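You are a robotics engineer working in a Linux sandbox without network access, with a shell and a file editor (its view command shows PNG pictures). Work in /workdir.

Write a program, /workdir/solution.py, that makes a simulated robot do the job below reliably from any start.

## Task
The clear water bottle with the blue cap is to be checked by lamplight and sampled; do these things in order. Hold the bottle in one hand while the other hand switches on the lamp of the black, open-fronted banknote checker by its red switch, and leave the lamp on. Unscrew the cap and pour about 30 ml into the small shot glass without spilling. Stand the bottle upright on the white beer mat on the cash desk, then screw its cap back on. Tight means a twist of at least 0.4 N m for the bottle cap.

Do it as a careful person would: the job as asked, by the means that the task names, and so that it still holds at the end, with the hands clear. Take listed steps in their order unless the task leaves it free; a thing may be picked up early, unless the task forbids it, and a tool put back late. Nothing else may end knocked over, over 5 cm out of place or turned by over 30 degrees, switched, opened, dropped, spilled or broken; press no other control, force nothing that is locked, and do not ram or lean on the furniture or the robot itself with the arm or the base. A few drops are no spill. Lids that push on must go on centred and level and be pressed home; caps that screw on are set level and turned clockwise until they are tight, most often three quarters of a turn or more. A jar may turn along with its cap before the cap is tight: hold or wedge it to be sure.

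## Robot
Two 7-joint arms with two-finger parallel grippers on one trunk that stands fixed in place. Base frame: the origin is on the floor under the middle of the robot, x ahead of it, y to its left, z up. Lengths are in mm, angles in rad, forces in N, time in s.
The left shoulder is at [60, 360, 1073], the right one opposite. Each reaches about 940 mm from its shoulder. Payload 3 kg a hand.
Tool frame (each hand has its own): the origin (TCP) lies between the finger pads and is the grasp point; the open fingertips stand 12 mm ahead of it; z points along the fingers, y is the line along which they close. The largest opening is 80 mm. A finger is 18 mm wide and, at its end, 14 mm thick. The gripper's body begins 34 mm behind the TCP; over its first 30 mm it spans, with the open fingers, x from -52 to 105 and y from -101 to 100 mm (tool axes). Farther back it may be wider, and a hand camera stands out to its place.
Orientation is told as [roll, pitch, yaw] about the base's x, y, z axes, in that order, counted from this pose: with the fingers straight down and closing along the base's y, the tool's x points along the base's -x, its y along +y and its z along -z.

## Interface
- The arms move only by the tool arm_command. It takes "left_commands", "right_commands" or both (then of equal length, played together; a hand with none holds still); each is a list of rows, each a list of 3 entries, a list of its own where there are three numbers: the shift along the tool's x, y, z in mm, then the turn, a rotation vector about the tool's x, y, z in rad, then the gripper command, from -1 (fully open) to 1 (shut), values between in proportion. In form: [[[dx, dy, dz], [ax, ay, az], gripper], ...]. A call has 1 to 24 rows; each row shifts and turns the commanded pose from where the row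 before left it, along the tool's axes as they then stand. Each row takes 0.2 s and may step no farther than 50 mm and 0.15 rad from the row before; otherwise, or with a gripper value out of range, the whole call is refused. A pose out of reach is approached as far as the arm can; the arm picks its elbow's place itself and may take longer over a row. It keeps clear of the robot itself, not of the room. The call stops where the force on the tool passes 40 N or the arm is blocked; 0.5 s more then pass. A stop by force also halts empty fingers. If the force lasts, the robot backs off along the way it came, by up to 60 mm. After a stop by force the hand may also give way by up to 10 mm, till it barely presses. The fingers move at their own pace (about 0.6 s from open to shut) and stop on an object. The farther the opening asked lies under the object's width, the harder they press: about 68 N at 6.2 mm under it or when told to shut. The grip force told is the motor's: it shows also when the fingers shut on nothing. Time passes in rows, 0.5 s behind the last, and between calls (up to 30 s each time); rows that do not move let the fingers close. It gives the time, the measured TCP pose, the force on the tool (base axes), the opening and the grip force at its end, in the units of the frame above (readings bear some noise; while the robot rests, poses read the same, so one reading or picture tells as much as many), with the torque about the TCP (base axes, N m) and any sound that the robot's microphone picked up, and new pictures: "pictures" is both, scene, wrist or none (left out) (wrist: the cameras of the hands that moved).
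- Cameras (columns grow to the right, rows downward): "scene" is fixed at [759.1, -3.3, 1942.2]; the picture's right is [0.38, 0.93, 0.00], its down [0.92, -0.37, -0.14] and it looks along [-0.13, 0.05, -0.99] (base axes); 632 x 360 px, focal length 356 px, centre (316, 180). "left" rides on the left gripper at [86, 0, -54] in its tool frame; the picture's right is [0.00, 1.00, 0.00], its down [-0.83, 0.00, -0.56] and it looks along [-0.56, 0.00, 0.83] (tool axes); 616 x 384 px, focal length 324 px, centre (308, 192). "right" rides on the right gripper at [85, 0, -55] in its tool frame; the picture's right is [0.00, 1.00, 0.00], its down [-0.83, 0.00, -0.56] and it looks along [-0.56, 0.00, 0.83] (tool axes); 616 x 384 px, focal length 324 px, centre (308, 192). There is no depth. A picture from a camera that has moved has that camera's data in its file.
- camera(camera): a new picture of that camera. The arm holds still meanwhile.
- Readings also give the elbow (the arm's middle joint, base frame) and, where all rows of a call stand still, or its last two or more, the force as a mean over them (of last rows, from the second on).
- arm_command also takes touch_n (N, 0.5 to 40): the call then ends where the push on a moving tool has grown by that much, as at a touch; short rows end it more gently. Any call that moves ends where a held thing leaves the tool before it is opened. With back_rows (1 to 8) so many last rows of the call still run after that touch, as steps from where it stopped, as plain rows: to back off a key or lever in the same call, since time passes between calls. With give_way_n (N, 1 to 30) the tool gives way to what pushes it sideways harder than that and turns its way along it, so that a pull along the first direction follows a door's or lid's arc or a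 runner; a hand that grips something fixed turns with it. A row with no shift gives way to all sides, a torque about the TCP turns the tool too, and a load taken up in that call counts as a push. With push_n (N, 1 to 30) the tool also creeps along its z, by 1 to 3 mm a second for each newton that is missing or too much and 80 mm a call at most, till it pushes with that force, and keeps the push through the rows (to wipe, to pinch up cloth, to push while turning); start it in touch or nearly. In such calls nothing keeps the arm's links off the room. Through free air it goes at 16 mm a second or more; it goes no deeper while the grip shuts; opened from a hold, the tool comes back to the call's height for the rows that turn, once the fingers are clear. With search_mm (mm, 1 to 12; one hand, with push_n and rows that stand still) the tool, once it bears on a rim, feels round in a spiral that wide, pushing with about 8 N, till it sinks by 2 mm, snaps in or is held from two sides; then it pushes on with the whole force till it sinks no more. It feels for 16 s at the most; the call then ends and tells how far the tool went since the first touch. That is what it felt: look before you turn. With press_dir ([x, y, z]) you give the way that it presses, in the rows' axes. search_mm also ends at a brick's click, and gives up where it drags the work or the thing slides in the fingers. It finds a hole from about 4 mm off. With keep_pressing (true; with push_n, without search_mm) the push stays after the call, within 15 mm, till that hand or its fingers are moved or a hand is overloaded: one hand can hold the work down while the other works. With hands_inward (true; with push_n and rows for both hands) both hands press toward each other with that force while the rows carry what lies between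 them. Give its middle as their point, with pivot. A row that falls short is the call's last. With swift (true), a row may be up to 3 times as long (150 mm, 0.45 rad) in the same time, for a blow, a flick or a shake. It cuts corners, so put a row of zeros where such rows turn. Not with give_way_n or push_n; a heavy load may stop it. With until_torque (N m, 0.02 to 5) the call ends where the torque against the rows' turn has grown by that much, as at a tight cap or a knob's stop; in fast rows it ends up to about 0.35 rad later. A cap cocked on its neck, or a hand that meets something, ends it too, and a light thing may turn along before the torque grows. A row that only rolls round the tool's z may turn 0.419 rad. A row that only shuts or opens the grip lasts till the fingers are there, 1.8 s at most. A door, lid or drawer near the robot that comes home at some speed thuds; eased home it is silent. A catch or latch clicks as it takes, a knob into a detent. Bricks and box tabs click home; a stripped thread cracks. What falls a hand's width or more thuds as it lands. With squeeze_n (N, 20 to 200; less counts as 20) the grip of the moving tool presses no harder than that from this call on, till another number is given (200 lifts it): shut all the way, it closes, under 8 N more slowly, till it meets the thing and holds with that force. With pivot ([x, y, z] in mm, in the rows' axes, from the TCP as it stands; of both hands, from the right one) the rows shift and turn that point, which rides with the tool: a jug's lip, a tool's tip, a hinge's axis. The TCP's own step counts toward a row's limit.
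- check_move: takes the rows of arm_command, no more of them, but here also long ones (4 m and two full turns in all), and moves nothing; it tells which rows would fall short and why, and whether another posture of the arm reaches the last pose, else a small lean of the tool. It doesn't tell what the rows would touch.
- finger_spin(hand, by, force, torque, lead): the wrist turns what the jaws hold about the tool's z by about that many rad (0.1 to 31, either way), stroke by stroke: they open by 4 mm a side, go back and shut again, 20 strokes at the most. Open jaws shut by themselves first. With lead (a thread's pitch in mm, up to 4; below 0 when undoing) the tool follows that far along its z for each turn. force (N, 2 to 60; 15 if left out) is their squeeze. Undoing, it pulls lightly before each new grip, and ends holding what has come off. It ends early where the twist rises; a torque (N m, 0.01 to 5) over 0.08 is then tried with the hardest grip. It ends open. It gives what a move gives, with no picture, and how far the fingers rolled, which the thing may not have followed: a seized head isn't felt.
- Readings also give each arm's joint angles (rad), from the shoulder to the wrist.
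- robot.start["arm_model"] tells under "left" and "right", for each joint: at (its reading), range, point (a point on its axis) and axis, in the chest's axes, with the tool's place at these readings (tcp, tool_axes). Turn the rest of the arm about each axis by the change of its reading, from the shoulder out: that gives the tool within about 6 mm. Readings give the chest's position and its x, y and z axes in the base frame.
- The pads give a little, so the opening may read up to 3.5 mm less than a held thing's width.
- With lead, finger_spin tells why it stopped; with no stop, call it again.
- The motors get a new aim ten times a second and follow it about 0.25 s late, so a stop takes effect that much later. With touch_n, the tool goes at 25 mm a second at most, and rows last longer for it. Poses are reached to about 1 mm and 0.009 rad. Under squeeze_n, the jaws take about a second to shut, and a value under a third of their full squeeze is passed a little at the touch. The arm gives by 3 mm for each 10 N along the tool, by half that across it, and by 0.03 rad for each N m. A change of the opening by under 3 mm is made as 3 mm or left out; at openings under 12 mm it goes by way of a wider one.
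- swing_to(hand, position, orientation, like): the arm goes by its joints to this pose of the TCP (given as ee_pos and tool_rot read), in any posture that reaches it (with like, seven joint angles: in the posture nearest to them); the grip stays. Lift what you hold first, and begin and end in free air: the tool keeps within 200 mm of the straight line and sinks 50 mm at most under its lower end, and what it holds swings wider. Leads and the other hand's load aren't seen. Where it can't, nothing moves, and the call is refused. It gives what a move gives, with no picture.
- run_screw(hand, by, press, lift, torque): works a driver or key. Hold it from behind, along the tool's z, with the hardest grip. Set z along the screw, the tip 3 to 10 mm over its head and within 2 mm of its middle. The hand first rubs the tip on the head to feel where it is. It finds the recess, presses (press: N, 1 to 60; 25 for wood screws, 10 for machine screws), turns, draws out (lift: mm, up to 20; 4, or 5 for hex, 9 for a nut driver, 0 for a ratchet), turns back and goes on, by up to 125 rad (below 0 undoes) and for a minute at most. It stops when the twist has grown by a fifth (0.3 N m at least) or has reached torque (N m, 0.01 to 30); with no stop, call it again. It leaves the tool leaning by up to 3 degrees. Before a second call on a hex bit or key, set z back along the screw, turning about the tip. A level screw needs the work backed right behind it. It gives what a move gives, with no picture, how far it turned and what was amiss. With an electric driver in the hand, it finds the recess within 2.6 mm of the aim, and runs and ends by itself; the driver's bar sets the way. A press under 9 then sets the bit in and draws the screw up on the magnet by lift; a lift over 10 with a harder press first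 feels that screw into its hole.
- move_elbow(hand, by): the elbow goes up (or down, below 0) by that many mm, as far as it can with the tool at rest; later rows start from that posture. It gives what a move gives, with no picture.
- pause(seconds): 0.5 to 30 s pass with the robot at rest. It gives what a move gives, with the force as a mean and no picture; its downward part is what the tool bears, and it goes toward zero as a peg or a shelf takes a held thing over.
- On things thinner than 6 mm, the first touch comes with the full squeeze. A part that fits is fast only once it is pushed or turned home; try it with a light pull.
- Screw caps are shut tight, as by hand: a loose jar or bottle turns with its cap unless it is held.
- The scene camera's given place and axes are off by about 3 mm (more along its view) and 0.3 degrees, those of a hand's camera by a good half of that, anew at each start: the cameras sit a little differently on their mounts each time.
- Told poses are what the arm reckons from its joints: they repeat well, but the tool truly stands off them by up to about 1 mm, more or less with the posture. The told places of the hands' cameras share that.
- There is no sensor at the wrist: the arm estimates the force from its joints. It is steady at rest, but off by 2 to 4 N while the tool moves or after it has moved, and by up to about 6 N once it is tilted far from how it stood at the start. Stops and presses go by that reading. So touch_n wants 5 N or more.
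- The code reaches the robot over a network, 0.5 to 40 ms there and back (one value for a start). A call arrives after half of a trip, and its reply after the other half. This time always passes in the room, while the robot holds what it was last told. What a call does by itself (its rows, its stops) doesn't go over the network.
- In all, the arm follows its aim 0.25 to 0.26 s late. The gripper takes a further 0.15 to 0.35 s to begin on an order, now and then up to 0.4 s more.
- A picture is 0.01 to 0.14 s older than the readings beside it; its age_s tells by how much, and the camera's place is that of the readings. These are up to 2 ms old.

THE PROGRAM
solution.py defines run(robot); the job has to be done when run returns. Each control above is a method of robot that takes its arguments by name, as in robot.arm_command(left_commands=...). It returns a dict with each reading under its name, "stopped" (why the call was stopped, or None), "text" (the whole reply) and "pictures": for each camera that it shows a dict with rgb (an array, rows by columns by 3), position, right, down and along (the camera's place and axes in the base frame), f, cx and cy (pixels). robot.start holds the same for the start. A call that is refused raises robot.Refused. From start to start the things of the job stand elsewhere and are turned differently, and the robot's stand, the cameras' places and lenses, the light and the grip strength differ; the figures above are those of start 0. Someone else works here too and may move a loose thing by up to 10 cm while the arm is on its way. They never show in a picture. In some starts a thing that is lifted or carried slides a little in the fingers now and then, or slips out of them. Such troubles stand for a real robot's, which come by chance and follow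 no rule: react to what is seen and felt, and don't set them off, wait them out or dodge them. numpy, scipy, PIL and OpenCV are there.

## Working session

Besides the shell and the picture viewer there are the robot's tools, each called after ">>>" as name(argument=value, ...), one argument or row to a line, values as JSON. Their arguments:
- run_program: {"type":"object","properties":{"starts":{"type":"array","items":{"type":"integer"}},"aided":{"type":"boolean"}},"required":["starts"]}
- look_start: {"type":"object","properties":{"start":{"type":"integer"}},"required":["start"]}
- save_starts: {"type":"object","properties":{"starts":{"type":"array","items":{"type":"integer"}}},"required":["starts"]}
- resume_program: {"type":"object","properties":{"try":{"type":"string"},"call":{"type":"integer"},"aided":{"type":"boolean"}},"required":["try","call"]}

Start 0 reads:
clock: 0.0
left_ee_pos: [458.7, 158.1, 1357.0]
left_tool_rot: [0.0, 0.0, 0.0]
left_ft_force: [0.0, 0.0, 0.0]
left_ft_torque: [0.0, 0.0, 0.0]
left_width: 80.0
left_grasp_force: 0.1
left_joint angles: [0.225, -0.255, 0.194, 1.6, 0.049, 1.792, 0.424]
left_elbow: [54.9, 345.1, 1399.1]
right_ee_pos: [464.3, -141.9, 1317.5]
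right_tool_rot: [0.0, 0.0, 0.0]
right_ft_force: [0.0, 0.0, 0.0]
right_ft_torque: [0.0, 0.0, 0.0]
right_width: 80.0
right_grasp_force: 0.2
right_joint angles: [0.295, -0.264, 0.162, 1.717, 0.044, 1.684, 0.457]
right_elbow: [52.9, -348.0, 1399.0]
chest position: [0.0, -0.1, 1072.8]
chest axes: [[1.0, 0.0, 0.0], [0.0, 1.0, 0.0], [0.0, 0.0, 1.0]]
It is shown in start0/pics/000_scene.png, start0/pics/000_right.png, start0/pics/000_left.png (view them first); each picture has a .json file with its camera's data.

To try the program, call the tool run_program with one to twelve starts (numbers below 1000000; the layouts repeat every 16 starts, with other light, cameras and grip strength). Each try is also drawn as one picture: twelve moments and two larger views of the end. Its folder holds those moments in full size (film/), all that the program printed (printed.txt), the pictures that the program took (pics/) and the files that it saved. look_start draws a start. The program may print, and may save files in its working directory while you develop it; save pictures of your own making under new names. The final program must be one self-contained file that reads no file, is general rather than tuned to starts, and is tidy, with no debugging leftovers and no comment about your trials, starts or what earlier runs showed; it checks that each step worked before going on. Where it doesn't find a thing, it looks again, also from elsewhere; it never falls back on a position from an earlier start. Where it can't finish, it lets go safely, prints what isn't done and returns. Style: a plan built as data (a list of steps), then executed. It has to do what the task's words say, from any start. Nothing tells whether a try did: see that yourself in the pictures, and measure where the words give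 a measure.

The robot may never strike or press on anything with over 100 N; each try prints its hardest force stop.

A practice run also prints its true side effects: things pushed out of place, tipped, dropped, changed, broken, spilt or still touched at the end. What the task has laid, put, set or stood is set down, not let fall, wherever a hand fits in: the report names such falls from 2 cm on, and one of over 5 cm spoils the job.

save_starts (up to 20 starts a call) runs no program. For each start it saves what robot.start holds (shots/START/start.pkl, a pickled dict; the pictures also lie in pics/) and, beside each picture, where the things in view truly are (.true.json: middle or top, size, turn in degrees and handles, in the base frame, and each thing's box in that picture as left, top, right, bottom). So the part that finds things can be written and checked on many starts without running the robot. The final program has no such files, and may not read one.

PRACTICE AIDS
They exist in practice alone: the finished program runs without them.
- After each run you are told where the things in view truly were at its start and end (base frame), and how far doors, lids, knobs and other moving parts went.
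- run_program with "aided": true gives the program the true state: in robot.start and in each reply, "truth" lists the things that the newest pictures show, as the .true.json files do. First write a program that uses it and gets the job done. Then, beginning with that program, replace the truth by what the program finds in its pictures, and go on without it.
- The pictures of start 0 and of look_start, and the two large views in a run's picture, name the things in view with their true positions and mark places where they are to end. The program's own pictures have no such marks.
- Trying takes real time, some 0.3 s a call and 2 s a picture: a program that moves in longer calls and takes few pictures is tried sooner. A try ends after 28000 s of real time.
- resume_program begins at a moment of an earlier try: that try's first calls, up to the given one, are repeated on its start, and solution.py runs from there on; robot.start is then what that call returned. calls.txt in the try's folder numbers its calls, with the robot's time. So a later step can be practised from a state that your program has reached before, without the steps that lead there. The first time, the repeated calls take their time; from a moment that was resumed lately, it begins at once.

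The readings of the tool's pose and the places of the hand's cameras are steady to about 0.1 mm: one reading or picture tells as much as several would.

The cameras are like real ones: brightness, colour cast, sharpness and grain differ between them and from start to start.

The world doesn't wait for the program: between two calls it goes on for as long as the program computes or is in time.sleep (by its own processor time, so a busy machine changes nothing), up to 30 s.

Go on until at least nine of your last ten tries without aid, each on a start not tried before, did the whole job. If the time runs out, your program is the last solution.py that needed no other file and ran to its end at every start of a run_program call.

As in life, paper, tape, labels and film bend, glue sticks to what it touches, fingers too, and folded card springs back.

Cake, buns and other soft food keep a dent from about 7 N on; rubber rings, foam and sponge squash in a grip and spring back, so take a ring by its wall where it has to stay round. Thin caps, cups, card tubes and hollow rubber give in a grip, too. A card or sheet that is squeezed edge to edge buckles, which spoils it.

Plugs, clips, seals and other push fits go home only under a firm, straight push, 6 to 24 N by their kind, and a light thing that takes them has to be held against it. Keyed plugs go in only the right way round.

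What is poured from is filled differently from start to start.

```bash
cd /workdir; ls -laR . | head -50; cat start0/pics/*.json; nproc; free -g; python3 -c "import sys,numpy,scipy,cv2,PIL;print(sys.version,numpy.__version__,scipy.__version__,cv2.__version__,PIL.__version__)"
```

```text
.:
total 16
drwxr-xr-x  4 agent agent 4096 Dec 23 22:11 .
drwxr-xr-x 22 root  root  4096 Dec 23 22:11 ..
drwxr-xr-x  2 agent agent 4096 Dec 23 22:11 pics
drwxr-xr-x  3 agent agent 4096 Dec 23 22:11 start0

./pics:
total 8
drwxr-xr-x 2 agent agent 4096 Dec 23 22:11 .
drwxr-xr-x 4 agent agent 4096 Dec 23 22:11 ..

./start0:
total 12
drwxr-xr-x 3 agent agent 4096 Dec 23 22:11 .
drwxr-xr-x 4 agent agent 4096 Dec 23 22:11 ..
drwxr-xr-x 2 agent agent 4096 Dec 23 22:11 pics

./start0/pics:
total 964
drwxr-xr-x 2 agent agent   4096 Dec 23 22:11 .
drwxr-xr-x 3 agent agent   4096 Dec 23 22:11 ..
-rw-r--r-- 1 agent agent    193 Jan  1  1970 000_left.json
-rw-r--r-- 1 agent agent 298577 Jan  1  1970 000_left.png
-rw-r--r-- 1 agent agent    194 Jan  1  1970 000_right.json
-rw-r--r-- 1 agent agent 280652 Jan  1  1970 000_right.png
-rw-r--r-- 1 agent agent    192 Jan  1  1970 000_scene.json
-rw-r--r-- 1 agent agent 382691 Jan  1  1970 000_scene.png
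{"position": [373.5, 158.3, 1411.9], "right": [0.0001, 1.0, 0.0006], "down": [0.8267, -0.0005, 0.5625], "along": [0.5625, 0.0005, -0.8267], "f": 323.7, "cx": 308.0, "cy": 192.0, "age_s": 0.081}{"position": [379.8, -142.0, 1372.3], "right": [0.0002, 1.0, 0.0005], "down": [0.8268, -0.0005, 0.5624], "along": [0.5624, 0.0003, -0.8268], "f": 323.7, "cx": 308.0, "cy": 192.0, "age_s": 0.098}{"position": [759.1, -3.3, 1942.2], "right": [0.3759, 0.9267, 0.0], "down": [0.9174, -0.3721, -0.1409], "along": [-0.1305, 0.0529, -0.99], "f": 356.4, "cx": 316.0, "cy": 180.0, "age_s": 0.093}2
               total        used        free      shared  buff/cache   available
Mem:               3           0           3           0           0           3
Swap:              0           0           0
3.13.15 (main, Aug  5 2026, 12:25:43) [GCC 15.3.0] 2.3.5 1.16.1 4.12.0 12.3.0
```

View /workdir/start0/pics/000_scene.png

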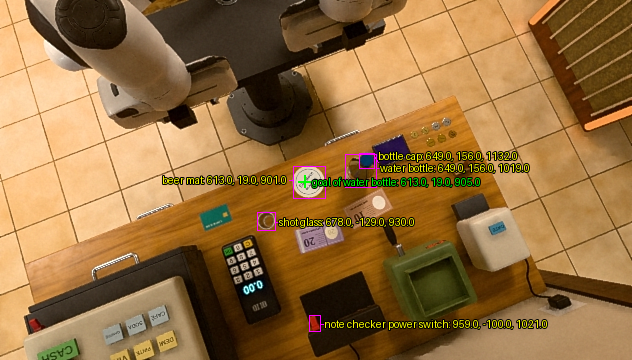

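View /workdir/start0/pics/000_left.png

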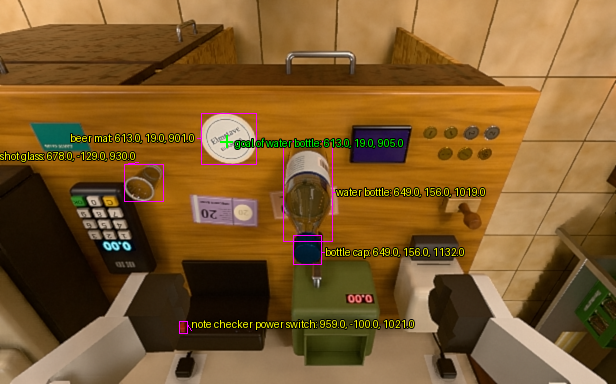

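View /workdir/start0/pics/000_right.png

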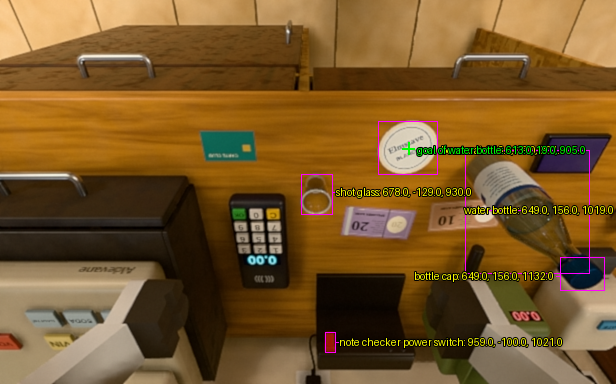

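>>> save_starts(
  starts=[0,1,2,3,4,5,6,7,8,9,10,11,12,13,14,15],
)

```text
shots/0: start.pkl, pics/000_scene.true.json, pics/000_right.true.json, pics/000_left.true.json
shots/1: start.pkl, pics/000_scene.true.json, pics/000_right.true.json, pics/000_left.true.json
shots/2: start.pkl, pics/000_scene.true.json, pics/000_right.true.json, pics/000_left.true.json
shots/3: start.pkl, pics/000_scene.true.json, pics/000_right.true.json, pics/000_left.true.json
shots/4: start.pkl, pics/000_scene.true.json, pics/000_right.true.json, pics/000_left.true.json
shots/5: start.pkl, pics/000_scene.true.json, pics/000_right.true.json, pics/000_left.true.json
shots/6: start.pkl, pics/000_scene.true.json, pics/000_right.true.json, pics/000_left.true.json
shots/7: start.pkl, pics/000_scene.true.json, pics/000_right.true.json, pics/000_left.true.json
shots/8: start.pkl, pics/000_scene.true.json, pics/000_right.true.json, pics/000_left.true.json
shots/9: start.pkl, pics/000_scene.true.json, pics/000_right.true.json, pics/000_left.true.json
shots/10: start.pkl, pics/000_scene.true.json, pics/000_right.true.json, pics/000_left.true.json
shots/11: start.pkl, pics/000_scene.true.json, pics/000_right.true.json, pics/000_left.true.json
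shots/12: start.pkl, pics/000_scene.true.json, pics/000_right.true.json, pics/000_left.true.json
shots/13: start.pkl, pics/000_scene.true.json, pics/000_right.true.json, pics/000_left.true.json
shots/14: start.pkl, pics/000_scene.true.json, pics/000_right.true.json, pics/000_left.true.json
shots/15: start.pkl, pics/000_scene.true.json, pics/000_right.true.json, pics/000_left.true.json
```

```bash
cd /workdir; ls -la shots/0 shots/0/pics; cat shots/0/pics/*.true.json; python3 -c "
import pickle,pprint
s=pickle.load(open('shots/0/start.pkl','rb'))
for k,v in s.items():
    if k=='pictures':
        for c,p in v.items(): print(c,{a:(b.shape if a=='rgb' else b) for a,b in p.items()})
    else: print(k); pprint.pprint(v,width=200)
"
```

```text
shots/0:
total 2072
drwxr-xr-x  3 agent agent    4096 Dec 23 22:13 .
drwxr-xr-x 18 agent agent    4096 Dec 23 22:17 ..
drwxr-xr-x  2 agent agent    4096 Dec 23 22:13 pics
-rw-r--r--  1 agent agent 2106422 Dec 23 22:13 start.pkl

shots/0/pics:
total 1000
drwxr-xr-x 2 agent agent   4096 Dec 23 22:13 .
drwxr-xr-x 3 agent agent   4096 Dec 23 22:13 ..
-rw-r--r-- 1 agent agent    193 Jan  1  1970 000_left.json
-rw-r--r-- 1 agent agent 306026 Jan  1  1970 000_left.png
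-rw-r--r-- 1 agent agent    965 Jan  1  1970 000_left.true.json
-rw-r--r-- 1 agent agent    194 Jan  1  1970 000_right.json
-rw-r--r-- 1 agent agent 289058 Jan  1  1970 000_right.png
-rw-r--r-- 1 agent agent    965 Jan  1  1970 000_right.true.json
-rw-r--r-- 1 agent agent    192 Jan  1  1970 000_scene.json
-rw-r--r-- 1 agent agent 390911 Jan  1  1970 000_scene.png
-rw-r--r-- 1 agent agent    965 Jan  1  1970 000_scene.true.json
{"time_s": 0.0, "things": [{"name": "water bottle", "centre": [649.0, 156.0, 1019.0], "size": [70.0, 70.0, 238.0], "yaw": 84.0, "tilt": 0, "foot_top_z": [900.0, 1138.0], "box": [283, 141, 332, 241]}, {"name": "note checker power switch", "centre": [959.0, -100.0, 1021.0], "handles": [[951.0, -100.0, 1017.0]], "moves": "turns", "axis": [0.0, 1.0, 0.0], "pivot": [973.0, -100.0, 1027.0], "now": -25.0, "shut_open": [-25.0, 25.0], "box": [179, 321, 187, 333]}, {"name": "shot glass", "centre": [678.0, -129.0, 930.0], "size": [48.0, 46.0, 60.0], "yaw": 59.0, "tilt": 0, "foot_top_z": [900.0, 960.0], "box": [124, 164, 163, 201]}, {"name": "beer mat", "centre": [613.0, 19.0, 901.0], "size": [94.0, 89.0, 2.0], "yaw": 118.0, "tilt": 0, "foot_top_z": [900.0, 902.0], "box": [201, 113, 256, 164]}, {"name": "bottle cap", "centre": [649.0, 156.0, 1132.0], "size": [33.0, 33.0, 18.0], "yaw": 84.0, "tilt": 0, "foot_top_z": [1123.0, 1141.0], "box": [293, 235, 321, 264]}]}{"time_s": 0.0, "things": [{"name": "water bottle", "centre": [649.0, 156.0, 1019.0], "size": [70.0, 70.0, 238.0], "yaw": 84.0, "tilt": 0, "foot_top_z": [900.0, 1138.0], "box": [465, 150, 589, 273]}, {"name": "note checker power switch", "centre": [959.0, -100.0, 1021.0], "handles": [[951.0, -100.0, 1017.0]], "moves": "turns", "axis": [0.0, 1.0, 0.0], "pivot": [973.0, -100.0, 1027.0], "now": -25.0, "shut_open":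 [-25.0, 25.0], "box": [325, 332, 335, 352]}, {"name": "shot glass", "centre": [678.0, -129.0, 930.0], "size": [48.0, 46.0, 60.0], "yaw": 59.0, "tilt": 0, "foot_top_z": [900.0, 960.0], "box": [301, 174, 332, 214]}, {"name": "beer mat", "centre": [613.0, 19.0, 901.0], "size": [94.0, 89.0, 2.0], "yaw": 118.0, "tilt": 0, "foot_top_z": [900.0, 902.0], "box": [378, 121, 437, 174]}, {"name": "bottle cap", "centre": [649.0, 156.0, 1132.0], "size": [33.0, 33.0, 18.0], "yaw": 84.0, "tilt": 0, "foot_top_z": [1123.0, 1141.0], "box": [560, 257, 604, 290]}]}{"time_s": 0.0, "things": [{"name": "water bottle", "centre": [649.0, 156.0, 1019.0], "size": [70.0, 70.0, 238.0], "yaw": 84.0, "tilt": 0, "foot_top_z": [900.0, 1138.0], "box": [345, 154, 376, 187]}, {"name": "note checker power switch", "centre": [959.0, -100.0, 1021.0], "handles": [[951.0, -100.0, 1017.0]], "moves": "turns", "axis": [0.0, 1.0, 0.0], "pivot": [973.0, -100.0, 1027.0], "now": -25.0, "shut_open": [-25.0, 25.0], "box": [309, 315, 320, 331]}, {"name": "shot glass", "centre": [678.0, -129.0, 930.0], "size": [48.0, 46.0, 60.0], "yaw": 59.0, "tilt": 0, "foot_top_z": [900.0, 960.0], "box": [257, 212, 275, 230]}, {"name": "beer mat", "centre": [613.0, 19.0, 901.0], "size": [94.0, 89.0, 2.0], "yaw": 118.0, "tilt": 0, "foot_top_z": [900.0, 902.0], "box": [293, 166, 325, 198]}, {"name": "bottle cap", "centre": [649.0, 156.0, 1132.0], "size": [33.0, 33.0, 18.0], "yaw": 84.0, "tilt": 0, "foot_top_z": [1123.0, 1141.0], "box": [359, 153, 374, 168]}]}stopped
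None
text
('clock: 0.0\n'
 'left_ee_pos: [458.7, 158.1, 1357.0]\n'
 'left_tool_rot: [0.0, 0.0, 0.0]\n'
 'left_ft_force: [0.0, 0.0, 0.0]\n'
 'left_ft_torque: [0.0, 0.0, 0.0]\n'
 'left_width: 80.0\n'
 'left_grasp_force: 0.1\n'
 'left_joint angles: [0.225, -0.255, 0.194, 1.6, 0.049, 1.792, 0.424]\n'
 'left_elbow: [54.9, 345.1, 1399.1]\n'
 'right_ee_pos: [464.3, -141.9, 1317.5]\n'
 'right_tool_rot: [0.0, 0.0, 0.0]\n'
 'right_ft_force: [0.0, 0.0, 0.0]\n'
 'right_ft_torque: [0.0, 0.0, 0.0]\n'
 'right_width: 80.0\n'
 'right_grasp_force: 0.2\n'
 'right_joint angles: [0.295, -0.264, 0.162, 1.717, 0.044, 1.684, 0.457]\n'
 'right_elbow: [52.9, -348.0, 1399.0]\n'
 'chest position: [0.0, -0.1, 1072.8]\n'
 'chest axes: [[1.0, 0.0, 0.0], [0.0, 1.0, 0.0], [0.0, 0.0, 1.0]]')
clock
0.0
left_ee_pos
[458.7, 158.1, 1357.0]
left_tool_rot
[0.0, 0.0, 0.0]
left_ft_force
[0.0, 0.0, 0.0]
left_ft_torque
[0.0, 0.0, 0.0]
left_width
80.0
left_grasp_force
0.1
left_joint angles
[0.225, -0.255, 0.194, 1.6, 0.049, 1.792, 0.424]
left_elbow
[54.9, 345.1, 1399.1]
right_ee_pos
[464.3, -141.9, 1317.5]
right_tool_rot
[0.0, 0.0, 0.0]
right_ft_force
[0.0, 0.0, 0.0]
right_ft_torque
[0.0, 0.0, 0.0]
right_width
80.0
right_grasp_force
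0.2
right_joint angles
[0.295, -0.264, 0.162, 1.717, 0.044, 1.684, 0.457]
right_elbow
[52.9, -348.0, 1399.0]
chest position
[0.0, -0.1, 1072.8]
chest axes
[[1.0, 0.0, 0.0], [0.0, 1.0, 0.0], [0.0, 0.0, 1.0]]
scene {'position': array([ 759.1,   -3.3, 1942.2]), 'right': array([0.3759, 0.9267, 0.    ]), 'down': array([ 0.9174, -0.3721, -0.1409]), 'along': array([-0.1305,  0.0529, -0.99  ]), 'f': 356.4, 'cx': 316.0, 'cy': 180.0, 'age_s': 0.093, 'rgb': (360, 632, 3)}
right {'position': array([ 379.8, -142. , 1372.3]), 'right': array([2.e-04, 1.e+00, 5.e-04]), 'down': array([ 8.268e-01, -5.000e-04,  5.624e-01]), 'along': array([ 5.624e-01,  3.000e-04, -8.268e-01]), 'f': 323.7, 'cx': 308.0, 'cy': 192.0, 'age_s': 0.098, 'rgb': (384, 616, 3)}
left {'position': array([ 373.5,  158.3, 1411.9]), 'right': array([1.e-04, 1.e+00, 6.e-04]), 'down': array([ 8.267e-01, -5.000e-04,  5.625e-01]), 'along': array([ 5.625e-01,  5.000e-04, -8.267e-01]), 'f': 323.7, 'cx': 308.0, 'cy': 192.0, 'age_s': 0.081, 'rgb': (384, 616, 3)}
arm_model
{'left': {'at': [0.22532, -0.25499, 0.19408, 1.59959, 0.04974, 1.79193, 0.42359],
          'axis': [[0.0, 0.0, -1.0], [0.2234, 0.9747, 0.0], [0.2458, -0.0563, -0.9677], [0.4012, 0.9147, 0.0487], [-0.8891, 0.4016, -0.2195], [0.4116, 0.9114, 0.0002], [-0.0001, -0.0001, 1.0]],
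          'point': [[60.0, 360.0, 0.0], [60.0, 360.0, 0.0], [-17.7, 377.8, 305.8], [55.1, 344.8, 326.2], [378.4, 194.3, 490.9], [378.4, 194.3, 490.9], [458.6, 158.0, 383.9]],
          'range': [[-2.86234, 2.86234], [-1.72788, 1.72788], [-2.86234, 2.86234], [0.10472, 3.03687], [-2.86234, 2.86234], [-0.57596, 3.12414], [-3.64774, 2.07694]],
          'slides': [False, False, False, False, False, False, False],
          'tcp': [458.6, 158.1, 283.9],
          'tool_axes': [[-1.0, 0.0006, -0.0001], [0.0006, 1.0, 0.0001], [0.0001, 0.0001, -1.0]]},
 'right': {'at': [0.29479, -0.2632, 0.16301, 1.71775, 0.04276, 1.68354, 0.45745],
           'axis': [[0.0, 0.0, 1.0], [-0.2905, 0.9569, 0.0], [-0.2489, -0.0756, 0.9656], [-0.4366, 0.8987, -0.0422], [0.8916, 0.4385, 0.1126], [-0.4413, 0.8973, 0.0002], [0.0, 0.0003, -1.0]],
           'point': [[60.0, -360.0, 0.0], [60.0, -360.0, 0.0], [-18.7, -383.9, 305.1], [52.7, -348.2, 326.3], [385.2, -180.8, 451.4], [385.2, -180.8, 451.4], [464.1, -141.9, 344.4]],
           'range': [[-2.86234, 2.86234], [-1.72788, 1.72788], [-2.86234, 2.86234], [0.10472, 3.03687], [-2.86234, 2.86234], [-0.57596, 3.12414], [-3.64774, 2.07694]],
           'slides': [False, False, False, False, False, False, False],
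           'tcp': [464.1, -141.9, 244.4],
           'tool_axes': [[-1.0, 0.0004, 0.0], [0.0004, 1.0, 0.0003], [0.0, 0.0003, -1.0]]}}
```

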